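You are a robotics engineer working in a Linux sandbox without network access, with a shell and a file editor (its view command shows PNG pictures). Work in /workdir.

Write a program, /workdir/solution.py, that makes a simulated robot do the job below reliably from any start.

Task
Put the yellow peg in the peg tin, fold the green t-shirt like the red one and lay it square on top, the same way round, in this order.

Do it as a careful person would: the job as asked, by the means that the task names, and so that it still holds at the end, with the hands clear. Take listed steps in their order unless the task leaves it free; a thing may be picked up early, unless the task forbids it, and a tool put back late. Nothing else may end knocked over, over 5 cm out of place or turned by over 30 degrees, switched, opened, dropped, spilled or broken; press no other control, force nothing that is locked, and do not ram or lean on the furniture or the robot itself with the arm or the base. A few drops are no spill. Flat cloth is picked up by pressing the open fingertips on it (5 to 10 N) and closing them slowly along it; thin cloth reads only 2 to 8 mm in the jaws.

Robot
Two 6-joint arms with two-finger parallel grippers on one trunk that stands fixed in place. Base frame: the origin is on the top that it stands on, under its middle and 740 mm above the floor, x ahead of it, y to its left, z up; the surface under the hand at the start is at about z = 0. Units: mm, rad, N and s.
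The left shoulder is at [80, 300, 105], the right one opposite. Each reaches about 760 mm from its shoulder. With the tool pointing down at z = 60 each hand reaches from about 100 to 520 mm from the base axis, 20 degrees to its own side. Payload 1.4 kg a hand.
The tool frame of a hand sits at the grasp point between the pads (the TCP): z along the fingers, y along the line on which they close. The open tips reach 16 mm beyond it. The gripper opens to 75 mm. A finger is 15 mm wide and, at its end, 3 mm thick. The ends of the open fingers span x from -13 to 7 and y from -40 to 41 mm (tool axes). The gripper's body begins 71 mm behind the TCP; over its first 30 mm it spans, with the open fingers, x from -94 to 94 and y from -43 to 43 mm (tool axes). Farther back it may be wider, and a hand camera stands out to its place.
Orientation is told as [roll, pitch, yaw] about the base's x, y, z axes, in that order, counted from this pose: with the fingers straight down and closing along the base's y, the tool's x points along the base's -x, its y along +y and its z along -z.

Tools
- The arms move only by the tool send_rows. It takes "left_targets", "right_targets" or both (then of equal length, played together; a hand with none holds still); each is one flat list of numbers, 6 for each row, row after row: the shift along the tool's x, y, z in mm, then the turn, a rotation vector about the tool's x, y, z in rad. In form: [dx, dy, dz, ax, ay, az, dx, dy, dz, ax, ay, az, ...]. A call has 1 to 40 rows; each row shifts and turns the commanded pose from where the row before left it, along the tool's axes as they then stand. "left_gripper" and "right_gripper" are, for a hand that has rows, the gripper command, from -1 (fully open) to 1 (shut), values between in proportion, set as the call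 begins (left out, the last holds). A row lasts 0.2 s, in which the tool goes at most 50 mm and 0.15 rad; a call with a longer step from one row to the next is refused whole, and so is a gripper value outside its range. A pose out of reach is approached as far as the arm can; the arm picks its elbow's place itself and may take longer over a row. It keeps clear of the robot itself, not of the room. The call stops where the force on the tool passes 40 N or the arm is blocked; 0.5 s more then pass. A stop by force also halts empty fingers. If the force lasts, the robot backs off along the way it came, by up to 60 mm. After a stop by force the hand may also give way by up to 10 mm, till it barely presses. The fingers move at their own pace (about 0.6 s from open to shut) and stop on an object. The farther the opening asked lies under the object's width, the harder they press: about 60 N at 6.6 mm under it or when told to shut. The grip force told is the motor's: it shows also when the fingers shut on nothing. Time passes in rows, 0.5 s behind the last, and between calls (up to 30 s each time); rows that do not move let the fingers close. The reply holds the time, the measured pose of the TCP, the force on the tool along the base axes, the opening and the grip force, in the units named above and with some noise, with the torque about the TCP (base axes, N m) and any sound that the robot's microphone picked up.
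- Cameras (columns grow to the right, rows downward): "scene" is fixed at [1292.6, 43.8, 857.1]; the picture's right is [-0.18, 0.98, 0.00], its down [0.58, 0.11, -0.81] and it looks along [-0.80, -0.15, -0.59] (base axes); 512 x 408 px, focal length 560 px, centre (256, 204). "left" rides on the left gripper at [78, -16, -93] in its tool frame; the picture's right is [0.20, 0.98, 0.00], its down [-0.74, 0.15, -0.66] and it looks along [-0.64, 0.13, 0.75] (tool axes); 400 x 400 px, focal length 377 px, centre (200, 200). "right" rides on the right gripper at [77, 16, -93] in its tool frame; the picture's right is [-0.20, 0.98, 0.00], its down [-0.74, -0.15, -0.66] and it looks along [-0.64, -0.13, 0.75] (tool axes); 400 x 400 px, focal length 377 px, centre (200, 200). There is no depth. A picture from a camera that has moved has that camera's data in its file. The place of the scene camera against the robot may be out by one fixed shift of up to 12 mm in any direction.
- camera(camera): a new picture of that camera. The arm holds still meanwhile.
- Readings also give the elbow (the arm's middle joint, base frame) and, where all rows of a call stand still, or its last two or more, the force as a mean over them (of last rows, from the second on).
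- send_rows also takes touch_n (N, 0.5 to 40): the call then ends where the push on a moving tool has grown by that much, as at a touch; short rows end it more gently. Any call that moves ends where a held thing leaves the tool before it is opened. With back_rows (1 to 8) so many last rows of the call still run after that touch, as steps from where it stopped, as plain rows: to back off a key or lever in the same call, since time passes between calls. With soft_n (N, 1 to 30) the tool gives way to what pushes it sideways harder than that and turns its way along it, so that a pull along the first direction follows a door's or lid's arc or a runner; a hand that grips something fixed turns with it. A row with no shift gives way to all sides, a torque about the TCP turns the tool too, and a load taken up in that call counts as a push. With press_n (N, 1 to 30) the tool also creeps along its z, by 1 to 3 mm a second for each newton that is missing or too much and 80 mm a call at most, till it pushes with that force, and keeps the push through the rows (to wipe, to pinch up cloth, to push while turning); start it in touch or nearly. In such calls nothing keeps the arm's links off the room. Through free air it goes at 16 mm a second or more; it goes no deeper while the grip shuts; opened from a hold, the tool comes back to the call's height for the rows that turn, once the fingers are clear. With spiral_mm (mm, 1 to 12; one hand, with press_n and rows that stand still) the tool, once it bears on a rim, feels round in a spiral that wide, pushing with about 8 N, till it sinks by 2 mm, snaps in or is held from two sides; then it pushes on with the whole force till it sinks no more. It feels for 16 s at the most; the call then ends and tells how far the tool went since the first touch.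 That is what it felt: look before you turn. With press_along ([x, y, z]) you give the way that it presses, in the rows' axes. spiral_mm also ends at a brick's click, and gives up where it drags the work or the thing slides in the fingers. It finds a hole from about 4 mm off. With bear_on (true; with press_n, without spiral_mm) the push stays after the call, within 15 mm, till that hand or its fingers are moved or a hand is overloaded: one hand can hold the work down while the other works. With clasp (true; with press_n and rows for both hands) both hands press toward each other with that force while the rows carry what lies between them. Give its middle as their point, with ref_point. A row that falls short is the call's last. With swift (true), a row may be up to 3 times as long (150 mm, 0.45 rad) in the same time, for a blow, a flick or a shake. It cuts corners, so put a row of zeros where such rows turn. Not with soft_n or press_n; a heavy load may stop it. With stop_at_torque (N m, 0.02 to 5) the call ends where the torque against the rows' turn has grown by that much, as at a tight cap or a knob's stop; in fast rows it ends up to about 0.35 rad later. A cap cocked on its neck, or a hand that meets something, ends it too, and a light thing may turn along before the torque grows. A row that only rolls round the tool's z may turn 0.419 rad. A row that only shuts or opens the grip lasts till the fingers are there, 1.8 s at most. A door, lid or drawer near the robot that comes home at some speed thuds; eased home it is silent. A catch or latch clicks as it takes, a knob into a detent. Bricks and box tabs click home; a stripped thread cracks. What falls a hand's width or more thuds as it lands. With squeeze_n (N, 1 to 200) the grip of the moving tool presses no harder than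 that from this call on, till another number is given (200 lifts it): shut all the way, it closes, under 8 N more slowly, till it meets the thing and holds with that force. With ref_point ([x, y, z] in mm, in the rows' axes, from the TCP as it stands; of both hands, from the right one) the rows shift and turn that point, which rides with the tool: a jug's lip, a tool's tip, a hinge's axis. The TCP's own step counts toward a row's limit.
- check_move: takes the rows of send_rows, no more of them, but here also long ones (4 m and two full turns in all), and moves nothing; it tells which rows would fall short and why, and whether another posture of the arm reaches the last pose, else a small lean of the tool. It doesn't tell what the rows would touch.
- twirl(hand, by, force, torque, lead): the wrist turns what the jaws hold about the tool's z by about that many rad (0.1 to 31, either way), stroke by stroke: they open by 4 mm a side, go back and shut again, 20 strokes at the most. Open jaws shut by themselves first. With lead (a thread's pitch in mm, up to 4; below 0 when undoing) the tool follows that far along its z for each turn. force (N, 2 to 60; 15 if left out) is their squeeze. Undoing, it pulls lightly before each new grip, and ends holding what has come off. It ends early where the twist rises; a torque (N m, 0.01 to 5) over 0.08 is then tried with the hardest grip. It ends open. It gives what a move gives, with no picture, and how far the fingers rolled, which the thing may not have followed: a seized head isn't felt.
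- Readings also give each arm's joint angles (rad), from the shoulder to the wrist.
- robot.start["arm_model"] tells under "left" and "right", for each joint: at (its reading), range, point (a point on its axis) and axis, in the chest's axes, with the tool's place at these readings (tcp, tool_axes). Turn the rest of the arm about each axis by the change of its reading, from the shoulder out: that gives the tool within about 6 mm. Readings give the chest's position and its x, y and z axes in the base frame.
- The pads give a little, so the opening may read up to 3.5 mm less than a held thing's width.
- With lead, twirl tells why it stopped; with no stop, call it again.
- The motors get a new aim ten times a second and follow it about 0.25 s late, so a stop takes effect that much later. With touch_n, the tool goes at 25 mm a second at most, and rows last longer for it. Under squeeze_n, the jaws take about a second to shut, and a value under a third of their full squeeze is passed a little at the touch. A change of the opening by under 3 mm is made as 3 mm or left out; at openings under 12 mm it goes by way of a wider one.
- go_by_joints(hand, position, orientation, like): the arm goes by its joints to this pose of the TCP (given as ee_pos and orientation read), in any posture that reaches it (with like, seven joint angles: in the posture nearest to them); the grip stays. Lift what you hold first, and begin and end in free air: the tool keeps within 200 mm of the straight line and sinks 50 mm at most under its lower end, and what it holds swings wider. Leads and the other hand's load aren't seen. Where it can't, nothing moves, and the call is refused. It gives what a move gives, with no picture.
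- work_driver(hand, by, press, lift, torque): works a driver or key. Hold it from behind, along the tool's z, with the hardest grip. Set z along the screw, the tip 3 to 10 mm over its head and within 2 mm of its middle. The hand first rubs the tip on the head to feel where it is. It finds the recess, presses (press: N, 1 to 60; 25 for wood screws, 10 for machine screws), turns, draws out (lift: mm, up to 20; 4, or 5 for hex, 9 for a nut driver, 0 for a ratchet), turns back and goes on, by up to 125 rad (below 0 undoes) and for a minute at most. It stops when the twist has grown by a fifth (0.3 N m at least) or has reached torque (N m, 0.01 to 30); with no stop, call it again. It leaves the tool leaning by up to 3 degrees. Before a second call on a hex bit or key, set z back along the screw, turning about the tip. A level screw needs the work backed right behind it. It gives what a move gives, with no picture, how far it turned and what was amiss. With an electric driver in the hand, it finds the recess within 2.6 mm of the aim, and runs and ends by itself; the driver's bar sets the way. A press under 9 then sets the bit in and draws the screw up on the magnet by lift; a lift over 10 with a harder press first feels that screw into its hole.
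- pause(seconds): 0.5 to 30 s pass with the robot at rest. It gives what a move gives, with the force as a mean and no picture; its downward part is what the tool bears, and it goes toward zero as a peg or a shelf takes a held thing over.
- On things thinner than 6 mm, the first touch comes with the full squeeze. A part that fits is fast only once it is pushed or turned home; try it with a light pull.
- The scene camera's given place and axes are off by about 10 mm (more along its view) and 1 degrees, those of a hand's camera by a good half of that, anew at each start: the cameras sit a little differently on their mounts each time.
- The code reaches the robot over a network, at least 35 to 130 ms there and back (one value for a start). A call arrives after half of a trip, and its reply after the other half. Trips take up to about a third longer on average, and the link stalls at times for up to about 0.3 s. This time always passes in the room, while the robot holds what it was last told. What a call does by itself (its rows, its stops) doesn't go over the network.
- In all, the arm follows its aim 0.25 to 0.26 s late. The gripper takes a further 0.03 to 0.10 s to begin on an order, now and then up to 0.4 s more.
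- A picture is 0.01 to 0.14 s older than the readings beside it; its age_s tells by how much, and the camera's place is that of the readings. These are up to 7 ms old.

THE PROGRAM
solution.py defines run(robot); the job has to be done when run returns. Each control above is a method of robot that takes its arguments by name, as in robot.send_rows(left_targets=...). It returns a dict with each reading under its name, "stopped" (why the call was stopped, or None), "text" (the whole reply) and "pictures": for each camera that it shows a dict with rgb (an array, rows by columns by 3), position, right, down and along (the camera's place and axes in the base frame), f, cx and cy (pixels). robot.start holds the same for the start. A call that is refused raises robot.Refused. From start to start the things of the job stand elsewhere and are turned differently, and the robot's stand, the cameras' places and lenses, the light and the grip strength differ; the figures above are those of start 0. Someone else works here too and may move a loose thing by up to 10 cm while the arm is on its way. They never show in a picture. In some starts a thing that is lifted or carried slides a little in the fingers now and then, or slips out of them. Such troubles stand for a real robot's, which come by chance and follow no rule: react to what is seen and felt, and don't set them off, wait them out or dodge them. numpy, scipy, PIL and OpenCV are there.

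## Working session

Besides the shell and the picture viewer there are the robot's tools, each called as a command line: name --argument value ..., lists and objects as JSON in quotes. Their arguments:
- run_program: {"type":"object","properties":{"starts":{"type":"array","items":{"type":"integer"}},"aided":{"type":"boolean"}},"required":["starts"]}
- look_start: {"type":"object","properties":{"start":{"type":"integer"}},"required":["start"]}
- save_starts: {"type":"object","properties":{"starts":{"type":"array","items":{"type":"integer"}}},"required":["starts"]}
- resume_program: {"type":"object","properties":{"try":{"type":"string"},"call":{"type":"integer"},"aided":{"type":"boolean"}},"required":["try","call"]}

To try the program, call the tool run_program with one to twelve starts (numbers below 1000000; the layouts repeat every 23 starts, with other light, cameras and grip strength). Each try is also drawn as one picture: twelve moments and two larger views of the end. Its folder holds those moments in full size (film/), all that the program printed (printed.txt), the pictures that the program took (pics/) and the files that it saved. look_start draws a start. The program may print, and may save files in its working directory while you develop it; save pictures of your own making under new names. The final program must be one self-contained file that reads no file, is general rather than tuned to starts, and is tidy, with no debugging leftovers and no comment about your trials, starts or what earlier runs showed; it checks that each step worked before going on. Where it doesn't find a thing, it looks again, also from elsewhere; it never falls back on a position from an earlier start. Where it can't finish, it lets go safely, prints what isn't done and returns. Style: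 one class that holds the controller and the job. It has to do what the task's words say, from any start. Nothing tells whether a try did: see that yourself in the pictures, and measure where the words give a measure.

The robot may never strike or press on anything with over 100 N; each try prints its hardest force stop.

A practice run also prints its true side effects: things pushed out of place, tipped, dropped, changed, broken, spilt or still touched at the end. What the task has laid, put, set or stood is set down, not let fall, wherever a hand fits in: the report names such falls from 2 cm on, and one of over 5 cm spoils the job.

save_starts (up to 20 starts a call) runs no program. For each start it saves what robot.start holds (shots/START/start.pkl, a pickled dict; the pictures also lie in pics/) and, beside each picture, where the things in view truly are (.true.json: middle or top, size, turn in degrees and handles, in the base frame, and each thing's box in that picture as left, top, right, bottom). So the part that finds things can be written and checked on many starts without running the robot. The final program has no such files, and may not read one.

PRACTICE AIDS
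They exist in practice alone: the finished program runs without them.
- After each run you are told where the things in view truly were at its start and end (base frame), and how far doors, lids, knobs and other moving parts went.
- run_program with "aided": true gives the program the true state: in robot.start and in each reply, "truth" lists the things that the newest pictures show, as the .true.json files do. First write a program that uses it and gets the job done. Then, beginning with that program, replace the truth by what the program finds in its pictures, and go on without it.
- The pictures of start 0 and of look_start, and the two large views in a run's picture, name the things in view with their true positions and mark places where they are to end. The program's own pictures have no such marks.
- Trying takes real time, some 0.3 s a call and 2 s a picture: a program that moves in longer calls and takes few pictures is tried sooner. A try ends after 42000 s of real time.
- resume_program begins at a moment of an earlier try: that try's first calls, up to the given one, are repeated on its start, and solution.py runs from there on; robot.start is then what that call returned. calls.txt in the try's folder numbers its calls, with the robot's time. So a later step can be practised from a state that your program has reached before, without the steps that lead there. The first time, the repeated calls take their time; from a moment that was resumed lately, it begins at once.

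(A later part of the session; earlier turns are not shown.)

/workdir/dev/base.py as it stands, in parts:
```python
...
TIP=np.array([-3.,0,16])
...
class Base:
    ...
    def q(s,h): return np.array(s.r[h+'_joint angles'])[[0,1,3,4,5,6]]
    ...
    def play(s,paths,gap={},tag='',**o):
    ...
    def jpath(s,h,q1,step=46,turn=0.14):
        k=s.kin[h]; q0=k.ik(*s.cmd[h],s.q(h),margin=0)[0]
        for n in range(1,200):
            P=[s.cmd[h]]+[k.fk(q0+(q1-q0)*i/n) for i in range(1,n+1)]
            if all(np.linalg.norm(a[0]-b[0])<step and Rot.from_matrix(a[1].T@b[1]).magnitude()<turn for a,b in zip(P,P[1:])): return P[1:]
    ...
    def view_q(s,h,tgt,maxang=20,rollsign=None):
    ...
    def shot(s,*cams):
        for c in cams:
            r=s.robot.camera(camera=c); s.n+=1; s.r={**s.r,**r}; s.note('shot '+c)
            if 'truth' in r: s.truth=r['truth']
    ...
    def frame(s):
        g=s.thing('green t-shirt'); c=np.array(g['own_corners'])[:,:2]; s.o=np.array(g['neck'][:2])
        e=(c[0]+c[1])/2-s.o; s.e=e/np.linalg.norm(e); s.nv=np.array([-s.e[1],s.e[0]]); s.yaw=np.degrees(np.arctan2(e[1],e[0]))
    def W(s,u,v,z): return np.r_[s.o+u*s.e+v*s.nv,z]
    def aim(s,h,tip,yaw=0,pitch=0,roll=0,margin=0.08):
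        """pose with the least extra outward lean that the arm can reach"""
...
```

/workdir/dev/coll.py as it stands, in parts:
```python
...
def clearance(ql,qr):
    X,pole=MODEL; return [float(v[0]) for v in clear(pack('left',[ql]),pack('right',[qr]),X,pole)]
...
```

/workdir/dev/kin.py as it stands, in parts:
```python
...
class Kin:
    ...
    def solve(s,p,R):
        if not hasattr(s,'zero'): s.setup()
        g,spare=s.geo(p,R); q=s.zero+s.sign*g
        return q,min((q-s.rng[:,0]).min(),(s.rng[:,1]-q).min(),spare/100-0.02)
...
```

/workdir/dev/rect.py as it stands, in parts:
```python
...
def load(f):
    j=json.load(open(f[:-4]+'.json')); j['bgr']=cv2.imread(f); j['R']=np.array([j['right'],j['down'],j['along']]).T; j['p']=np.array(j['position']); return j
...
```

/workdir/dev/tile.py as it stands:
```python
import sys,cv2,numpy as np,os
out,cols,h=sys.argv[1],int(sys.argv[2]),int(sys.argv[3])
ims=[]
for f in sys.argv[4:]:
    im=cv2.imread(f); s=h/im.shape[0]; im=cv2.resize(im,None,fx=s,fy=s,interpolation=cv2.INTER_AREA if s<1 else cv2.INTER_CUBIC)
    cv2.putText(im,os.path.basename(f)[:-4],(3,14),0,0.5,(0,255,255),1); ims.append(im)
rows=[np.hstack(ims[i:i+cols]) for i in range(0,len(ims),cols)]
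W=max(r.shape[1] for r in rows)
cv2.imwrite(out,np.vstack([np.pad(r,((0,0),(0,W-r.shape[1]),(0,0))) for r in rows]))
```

resume_program --try "015_start187" --call 52 --aided true

```text
start 187: the program ran to its end; ended at 117 s after 21 calls; force stops 0; side effects: none; picture: runs/020_start187/film.png
truly, at the start (base frame, mm): yellow peg middle [563.0, -205.0, 8.0], turned -58.0 degrees; camp tin top [492.0, -324.0, 4.0], turned 95.0 degrees; green t-shirt middle [296.0, 48.0, 2.0], its own corners (two of the hem, then the upper outer ends) [[532.0, 208.0, 2.0], [523.0, -125.0, 2.0], [174.0, -201.0, 3.0], [189.0, 303.0, 2.0]], the middle of its top edge [93.0, 54.0, 2.0], 100% lying open; dolly peg middle [487.0, -343.0, 12.0], turned 5.0 degrees; peg tin middle [492.0, -324.0, 18.0], turned 95.0 degrees; dolly peg middle [501.0, -361.0, 12.0], turned -175.0 degrees; folded red t-shirt middle [444.0, 461.0, 31.0], turned 104.0 degrees; folded blue t-shirt middle [442.0, 463.0, 10.0], turned 102.0 degrees; battery charger middle [440.0, -680.0, 150.0], turned -90.0 degrees
truly, at the end (base frame, mm): yellow peg middle [563.0, -205.0, 8.0], turned -58.0 degrees; camp tin top [492.0, -324.0, 4.0], turned 95.0 degrees; green t-shirt middle [436.0, 499.0, 53.0], its own corners (two of the hem, then the upper outer ends) [[351.0, 432.0, 47.0], [346.0, 518.0, 48.0], [429.0, 442.0, 51.0], [403.0, 529.0, 59.0]], the middle of its top edge [332.0, 472.0, 43.0], 26% lying open; folded red t-shirt middle [444.0, 461.0, 31.0], turned 104.0 degrees; folded blue t-shirt middle [442.0, 463.0, 10.0], turned 102.0 degrees
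```

resume_program --try "015_start187" --call 52 --aided true

```text
start 187: the program ran to its end; ended at 117 s after 21 calls; force stops 0; side effects: none; picture: runs/021_start187/film.png
truly, at the start (base frame, mm): yellow peg middle [563.0, -205.0, 8.0], turned -58.0 degrees; camp tin top [492.0, -324.0, 4.0], turned 95.0 degrees; green t-shirt middle [296.0, 48.0, 2.0], its own corners (two of the hem, then the upper outer ends) [[532.0, 208.0, 2.0], [523.0, -125.0, 2.0], [174.0, -201.0, 3.0], [189.0, 303.0, 2.0]], the middle of its top edge [93.0, 54.0, 2.0], 100% lying open; dolly peg middle [487.0, -343.0, 12.0], turned 5.0 degrees; peg tin middle [492.0, -324.0, 18.0], turned 95.0 degrees; dolly peg middle [501.0, -361.0, 12.0], turned -175.0 degrees; folded red t-shirt middle [444.0, 461.0, 31.0], turned 104.0 degrees; folded blue t-shirt middle [442.0, 463.0, 10.0], turned 102.0 degrees; battery charger middle [440.0, -680.0, 150.0], turned -90.0 degrees
truly, at the end (base frame, mm): yellow peg middle [563.0, -205.0, 8.0], turned -58.0 degrees; camp tin top [492.0, -324.0, 4.0], turned 95.0 degrees; green t-shirt middle [444.0, 474.0, 53.0], its own corners (two of the hem, then the upper outer ends) [[383.0, 313.0, 2.0], [366.0, 499.0, 44.0], [436.0, 424.0, 46.0], [406.0, 519.0, 62.0]], the middle of its top edge [345.0, 458.0, 43.0], 31% lying open; folded red t-shirt middle [444.0, 461.0, 31.0], turned 104.0 degrees; folded blue t-shirt middle [442.0, 463.0, 10.0], turned 102.0 degrees
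```

```bash
cd /workdir; for r in 020 021; do grep -v '^#5[3-9]' runs/${r}_start187/out.txt | cut -c1-150; done; python3 - <<'E'
import cv2,numpy as np,glob
def crop(f,x,y,w,h,s): 
    im=cv2.imread(f)[y:y+h,x:x+w]; return cv2.resize(im,(s*w//h,s),interpolation=cv2.INTER_CUBIC)
rows=[]
for r in ('020','021'):
    S=sorted(glob.glob(f'runs/{r}_start187/pics/*scene.png')); L=sorted(glob.glob(f'runs/{r}_start187/pics/*left.png')); R=sorted(glob.glob(f'runs/{r}_start187/pics/*right.png'))
    rows.append(np.hstack([crop(R[-2],50,0,200,200,380)]+[crop(f,342,80,170,170,380) for f in S]+[crop(L[-1],60,0,280,280,380)]))
cv2.imwrite('view/t.png',np.vstack(rows))
E
```

```text
variant 0 19:42:42
packet [360. 179.] -15.6 202 171 top 35.0 | to pile [-150. -253.] -29.6
packet [493. 234.] 13.9 200 169 top 36.0 | to pile [  -8. -233.] -0.1
packet [493. 234.] 13.9 200 169 top 36.0 | to pile [  -8. -233.] -0.1
#60 t=102.2 w=307 go left tip [478.9 302.   80.8] err [ 3.8 -2.2 -1.3] [ 1.   0.6 -0.8] F [5.8, 0.2, 0.7] gap 55.4 
#61 t=103.9 w=339 press left tip [475.1 304.3  14.2] err [-0.5  0.2 16.8] [-0.1 -1.1  0.4] F [0.5, 0.0, 10.9] gap 55.4 
#62 t=106.0 w=481 close left tip [482.6 298.   13.9] err [ 6.6 -5.5 16.9] [-2.3 -2.9 -0.1] F [0.9, -0.3, 6.6] gap 6.8 
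#64 t=108.3 w=635 drag left tip [438.4 451.4 183.4] err [-8.   0.  -1.6] [-0.3 -0.2  0.9] F [-5.5, -4.2, -5.4] gap 6.7 
[444.0, 461.0, 31.0]
#67 t=110.5 w=785 drag left tip [418.1 549.8  65.1] err [-4.3  1.2  7. ] [ 0.4 -0.8  1. ] F [1.1, 0.9, 3.1] gap 6.7 
[444.0, 461.0, 31.0]
#70 t=112.2 w=879 release left tip [407.3 580.4 112.1] err [-6.6 -2.1 -0. ] [ 0.3 -0.5  0.6] F [-5.5, -6.5, -3.1] gap 29.7 
#71 t=116.7 w=913 view left tip [271.  419.7 355.6] err [-3.8  1.2  0.2] [-1.2 -1.   1. ] F [0.3, 2.9, -0.8] gap 75.1 
packet [431. 494.] 17.7 186 180 top 80.0 | to pile [-5. 35.] 3.7
   shirt [[351.0, 432.0, 47.0], [346.0, 518.0, 48.0], [429.0, 442.0, 51.0], [403.0, 529.0, 59.0]] neck [332.0, 472.0, 43.0] top 80.0 open 0.26
[([444.0, 461.0, 31.0], 104.0), ([442.0, 463.0, 10.0], 102.0)]
variant 1 19:59:16
packet [360. 179.] -15.6 202 171 top 35.0 | to pile [-150. -253.] -29.6
packet [493. 235.] 14.3 201 169 top 36.0 | to pile [  -7. -231.] 0.3
packet [493. 235.] 14.3 201 169 top 36.0 | to pile [  -7. -231.] 0.3
#60 t=102.3 w=302 go left tip [475.4 302.4  79. ] err [ 0.3 -2.8 -3. ] [ 0.8  1.3 -0.5] F [5.2, -0.5, 0.3] gap 55.4 
#61 t=104.0 w=338 press left tip [478.2 306.9  16.9] err [ 2.6  1.7 19.4] [ 0.3 -1.3  0.1] F [-1.9, -0.5, 11.9] gap 55.4 
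#62 t=105.8 w=465 close left tip [486.8 302.9  17.6] err [10.7 -2.  20.4] [-1.1 -3.7 -0.1] F [-2.4, -0.1, 6.3] gap 5.6 
#64 t=108.2 w=564 drag left tip [457.6 379.2 232.2] err [-5.4  1.1  0. ] [-0.5 -1.1  0.7] F [-6.3, -2.3, -7.2] gap 5.6 
[444.0, 461.0, 31.0]
#67 t=111.2 w=629 drag left tip [422.3 546.8  67.6] err [-0.2 -1.5  9.3] [-0.2 -1.5  0.4] F [1.0, -0.7, 3.2] gap 5.6 
[444.0, 461.0, 31.0]
#70 t=112.9 w=669 release left tip [410.2 581.7 110.8] err [-3.8 -0.7 -1.4] [-0.1 -0.8  0.7] F [-2.0, -4.9, -3.6] gap 29.5 
#71 t=117.4 w=682 view left tip [271.5 419.9 355.4] err [-3.5  1.4 -0.1] [-1.  -1.5  0.5] F [2.4, 2.8, -0.5] gap 75.1 
packet [441. 460.] 20.4 188 207 top 85.0 | to pile [-3. -0.] 6.4
   shirt [[383.0, 313.0, 2.0], [366.0, 499.0, 44.0], [436.0, 424.0, 46.0], [406.0, 519.0, 62.0]] neck [345.0, 458.0, 43.0] top 85.0 open 0.31
[([444.0, 461.0, 31.0], 104.0), ([442.0, 463.0, 10.0], 102.0)]
```

View /workdir/view/t.png

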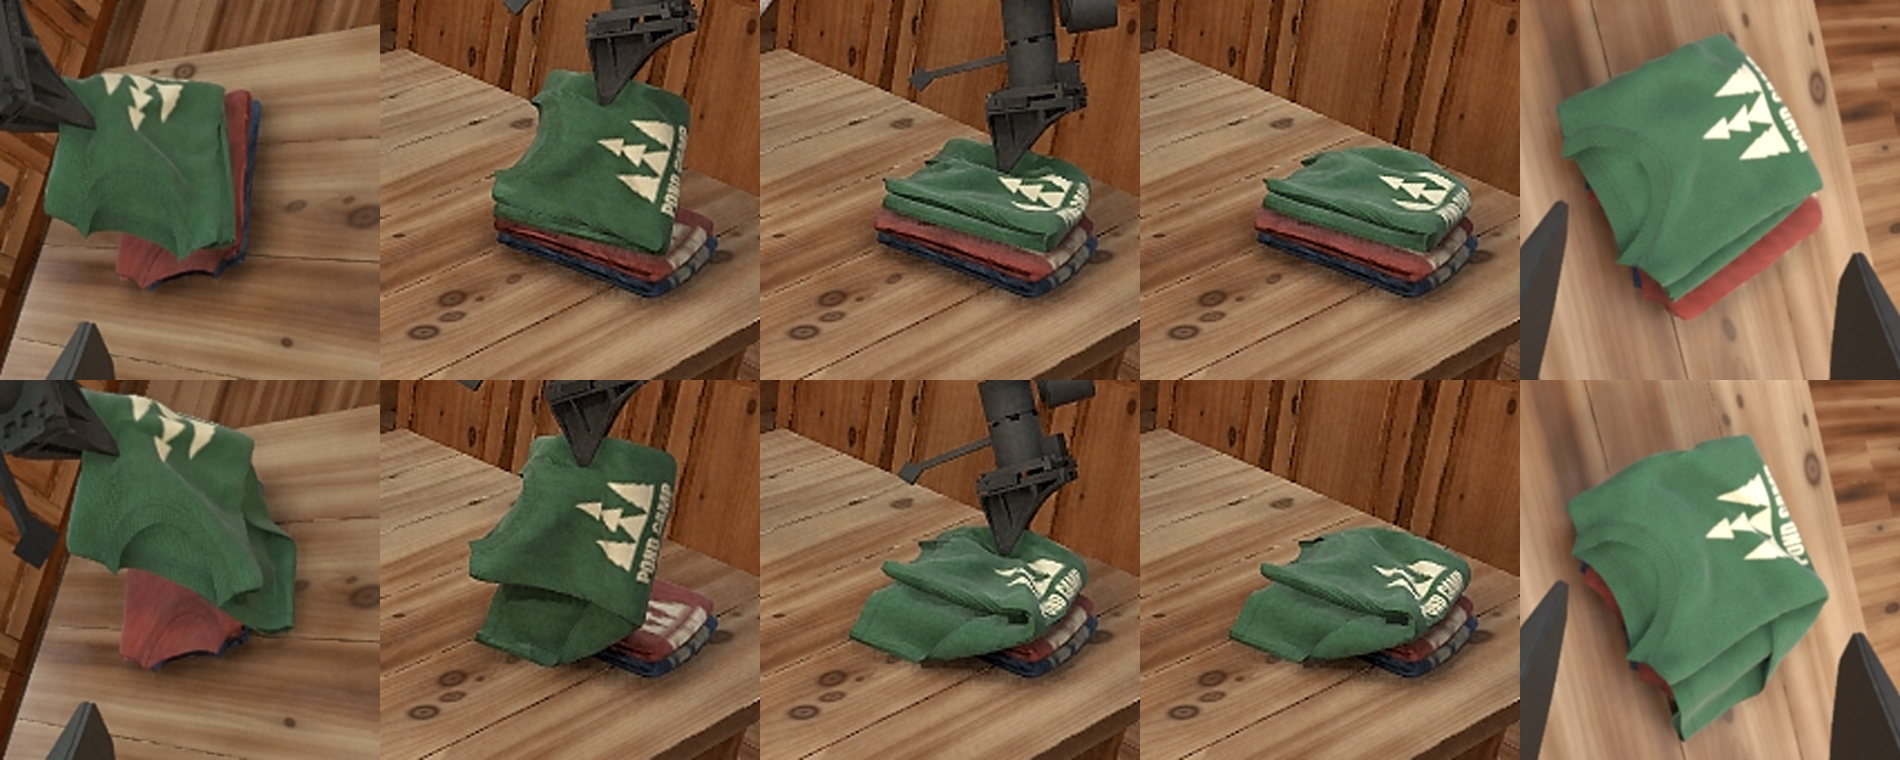

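```bash
cd /workdir; ls runs/010_start187/pics/*right.png; python3 dev/tile.py view/t.png 4 400 $(ls runs/010_start187/pics/*right.png | sed -n '2p;$p') runs/015_start187/pics/{054,067}_right.png runs/015_start187/pics/{041_left,042_right,049_left}.png runs/020_start187/pics/071_right.png; cat runs/015_start187/pics/054_right.json
```

```text
runs/010_start187/pics/000_right.png
runs/010_start187/pics/003_right.png
runs/010_start187/pics/009_right.png
runs/010_start187/pics/013_right.png
runs/010_start187/pics/020_right.png
runs/010_start187/pics/032_right.png
runs/010_start187/pics/038_right.png
runs/010_start187/pics/042_right.png
runs/010_start187/pics/048_right.png
runs/010_start187/pics/050_right.png
runs/010_start187/pics/054_right.png
runs/010_start187/pics/057_right.png
{"position": [234.3, -198.6, 513.3], "right": [-0.1291, -0.8567, -0.4994], "down": [-0.9609, 0.2325, -0.1504], "along": [0.245, 0.4604, -0.8532], "f": 376.9, "cx": 200.0, "cy": 200.0, "age_s": 0.041}
```

View /workdir/view/t.png

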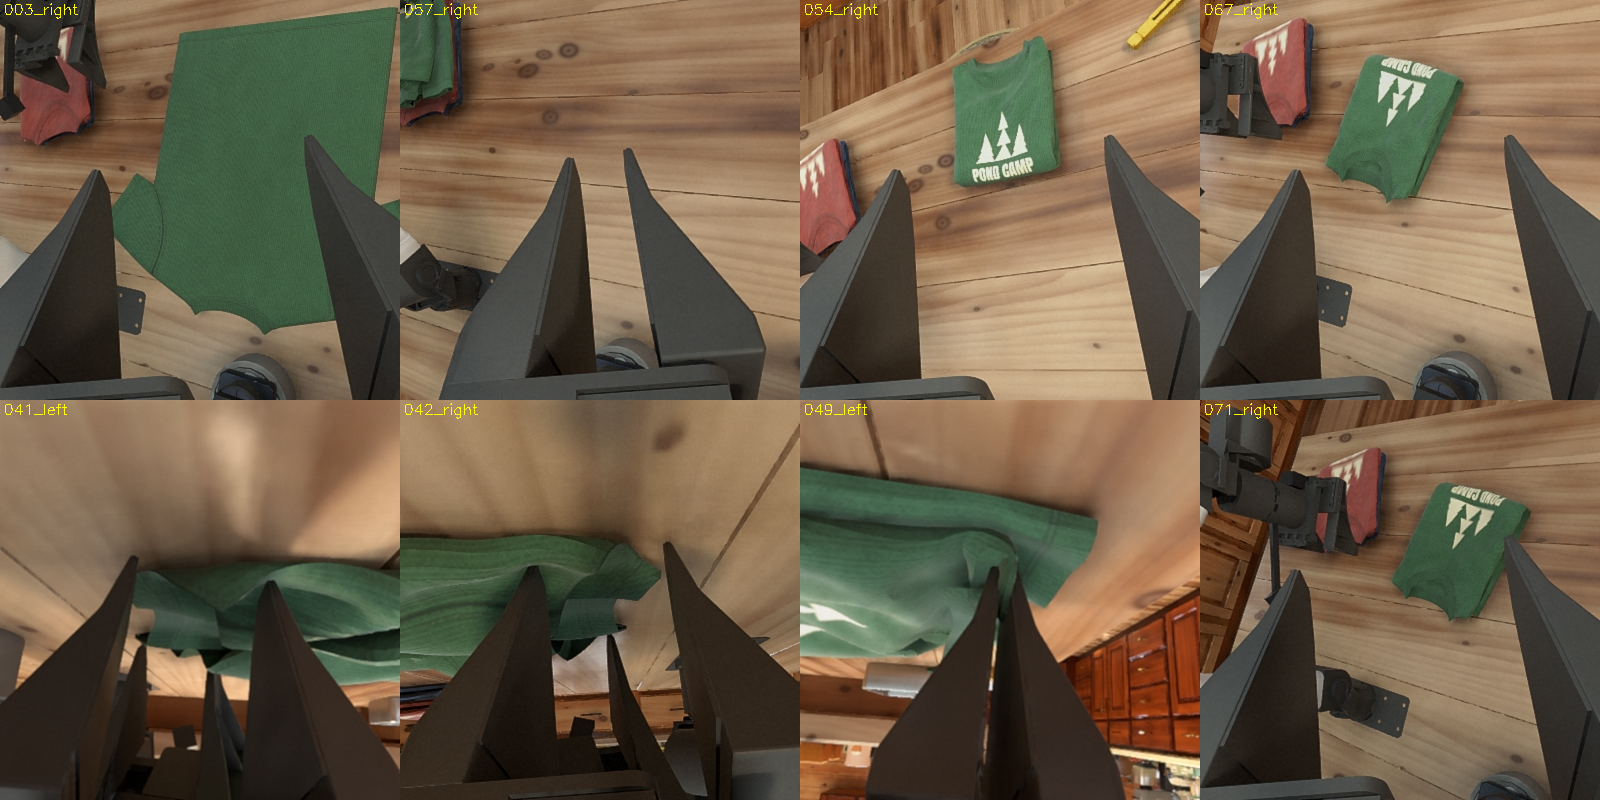

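```bash
cd /workdir; cp solution.py dev/exp_drag.py; cat > solution.py <<'E'
import sys; sys.path.insert(0,'/workdir/dev')
from base import *
import coll
class J(Base):
    strict=False
    def to(s,h,q,tag,*cams):
        o='left' if h=='right' else 'right'; P=s.jpath(h,q); k=s.kin[h]
        Q=[k.solve(*p)[0] for p in P]
        c=min(min(coll.clearance(*((a,s.q(o)) if h=='left' else (s.q(o),a)))) for a in Q)
        z=min((p+R@TIP)[2] for p,R in P)
        if c<12 or z<45 or k.solve(*P[-1])[1]<0.02: print('skip',tag,c,z); return
        s.play({h:P},{h:75},tag); s.shot(h,*cams)
    def hover(s,h,tip,yaw,tag,pitch=0): s.to(h,s.kin[h].solve(*s.aim(h,tip,yaw,pitch))[0],tag)
    def go(s):
        L=pickle.load(open('/workdir/dev/layouts.pkl','rb'))[s.start%23]
        park={'left':s.view_q('left',[400,480,0],25,-1),'right':s.view_q('right',[420,-240,0],25,-1)}
        s.to('left',park['left'],'pile'); s.to('right',park['right'],'peg','scene')
        s.truth=s.truth+list(L.values()); g=L['green t-shirt']; s.truth=[g]; s.frame()
        s.to('right',s.view_q('right',[420,-240,0],25,1),'peg+')
        p,t=L['yellow peg'],L['peg tin']; y=(p['yaw']+90)%180-90
        s.hover('right',np.r_[p['centre'][:2],120],y,'peghover'); s.hover('right',np.r_[p['centre'][:2],60],y,'peghover2')
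        s.hover('right',np.r_[p['centre'][:2],125],0,'up');s.hover('right',np.r_[t['centre'][:2],125],t['yaw']-90,'tinhover')
        for h in('right','left'):
            sg=SG[h]
            s.hover(h,s.W(137,222*sg,120),s.yaw,'sleeve'); s.hover(h,s.W(137,222*sg,60),s.yaw,'sleeve2')
            s.hover(h,s.W(130,60*sg,125),s.yaw,'mid'); s.hover(h,s.W(200,130*sg,125),s.yaw-90*sg,'across')
            s.hover(h,s.W(330,100*sg,125),s.yaw-50*sg,'hem');s.hover(h,s.W(250,100*sg,260),s.yaw-50*sg,'up')
            for rs in(sg,-sg):
                s.to(h,s.view_q(h,s.W(260,0,0),48,rs),'top%d'%rs); s.to(h,s.view_q(h,s.W(200,100*sg,0),25,rs),'near%d'%rs)
            if h=='right': s.to(h,s.view_q(h,[380,330,0],60,-1),'both')
            s.to(h,park[h],'park')
        r=L.get('folded red t-shirt'); c=r['centre'][:2] if r else [400,540]
        for rs in(-1,1): s.to('left',s.view_q('left',np.r_[c,40],25,rs),'pile%d'%rs)
        s.hover('left',np.r_[c,130]+[0,-60,0],45,'pilehover')
def run(robot): J(robot).go()
E
for i in 0 2 4 9 17; do python3 dev/fake.py $i | grep -E 'skip|!!|reach|Error|====' | cut -c1-100; done; python3 dev/fake.py 3 | cut -c1-80
```

```text
===== 0
===== 2
===== 4
===== 9
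===== 17
===== 3
variant 7 20:14:11
#1 t=3.8 w=0 pile left tip [259.  436.2 321.7] err [ 0. -0. -0.] [0. 0. 0.] F [0
#3 t=8.4 w=0 peg right tip [ 296.2 -289.8  310. ] err [ 0.   0.1 -0. ] [ 0. -0. 
#6 t=16.0 w=0 peg+ right tip [ 277.2 -229.6  353.3] err [-0.1  0.1 -0. ] [0. 0. 
#8 t=18.8 w=0 peghover right tip [ 562.9 -204.9  120. ] err [-0.1  0.   0. ] [ 0
#10 t=19.8 w=0 peghover2 right tip [ 562.9 -204.9   60. ] err [-0.1  0.   0. ] [
#12 t=22.0 w=0 up right tip [ 563. -205.  125.] err [-0.  0.  0.] [0. 0. 0.] F [
#14 t=23.4 w=0 tinhover right tip [ 492. -324.  125.] err [0. 0. 0.] [0. 0. 0.] 
#16 t=25.6 w=0 sleeve right tip [ 223.5 -171.9  120. ] err [-0. -0. -0.] [-0. -0
#18 t=26.6 w=0 sleeve2 right tip [ 223.5 -171.9   60. ] err [-0. -0. -0.] [-0. -
#20 t=28.0 w=0 mid right tip [221.1  -9.8 125. ] err [-0.1 -0.  -0. ] [ 0. -0. -
#22 t=31.0 w=0 across right tip [289.2 -81.6 125. ] err [ 0.  0. -0.] [-0.  0. -
#24 t=32.8 w=0 hem right tip [420.  -55.4 125. ] err [0. 0. 0.] [0. 0. 0.] F [-0
#26 t=34.2 w=0 up right tip [340.  -53.1 260. ] err [0. 0. 0.] [0. 0. 0.] F [-0.
#28 t=38.4 w=0 top-1 right tip [ 242.7 -119.8  359.9] err [-0.   0.1 -0. ] [ 0. 
#30 t=39.4 w=0 near-1 right tip [ 236.7 -153.8  293.1] err [-0.   0.1 -0. ] [ 0.
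#32 t=47.0 w=0 top1 right tip [197.4 -94.5 403.9] err [-0.1  0.  -0. ] [-0.  0. 
#34 t=48.0 w=0 near1 right tip [ 183.1 -115.5  336. ] err [-0.1  0.  -0. ] [0. 0
#36 t=55.8 w=1 both right tip [196.1 -45.4 459.3] err [-0.1  0.1 -0. ] [0. 0. 0.
#38 t=57.8 w=1 park right tip [ 296.2 -289.8  310. ] err [ 0.   0.1 -0. ] [ 0. -
#40 t=61.6 w=1 sleeve left tip [236.3 272.  120. ] err [-0. -0. -0.] [0. 0. 0.] 
#42 t=62.6 w=1 sleeve2 left tip [236.3 272.   60. ] err [-0. -0. -0.] [0. 0. 0.]
#44 t=64.2 w=1 mid left tip [224.6 110.2 125. ] err [-0.  0. -0.] [ 0. -0.  0.] 
#46 t=67.2 w=1 across left tip [296.7 178.2 125. ] err [ 0. -0. -0.] [0. 0. 0.] 
#48 t=69.0 w=1 hem left tip [425.8 144.5 125. ] err [ 0. -0.  0.] [ 0. -0.  0.] 
#50 t=70.4 w=1 up left tip [345.8 146.8 260. ] err [ 0. -0.  0.] [ 0. -0.  0.] F
#52 t=74.8 w=1 top1 left tip [214.  124.6 366.8] err [-0. -0. -0.] [ 0. -0.  0.]
#54 t=75.8 w=1 near1 left tip [210.5 159.5 292.6] err [-0. -0. -0.] [ 0. -0. -0.
#56 t=83.4 w=1 top-1 left tip [259.4 163.4 323.2] err [-0. -0. -0.] [0. 0. 0.] F
#58 t=84.4 w=1 near-1 left tip [253.2 213.6 251.1] err [-0. -0. -0.] [0. 0. 0.] 
#60 t=86.6 w=1 park left tip [259.  436.2 321.7] err [ 0. -0. -0.] [0. 0. 0.] F 
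#62 t=87.6 w=1 pile-1 left tip [300.1 414.1 347.2] err [ 0. -0. -0.] [0. 0. 0.] 
#64 t=95.4 w=1 pile1 left tip [295.4 372.9 393.2] err [ 0. -0. -0.] [0. 0. 0.] F
#66 t=99.2 w=1 pilehover left tip [444. 401. 130.] err [-0. -0.  0.] [0. 0. 0.] 
```

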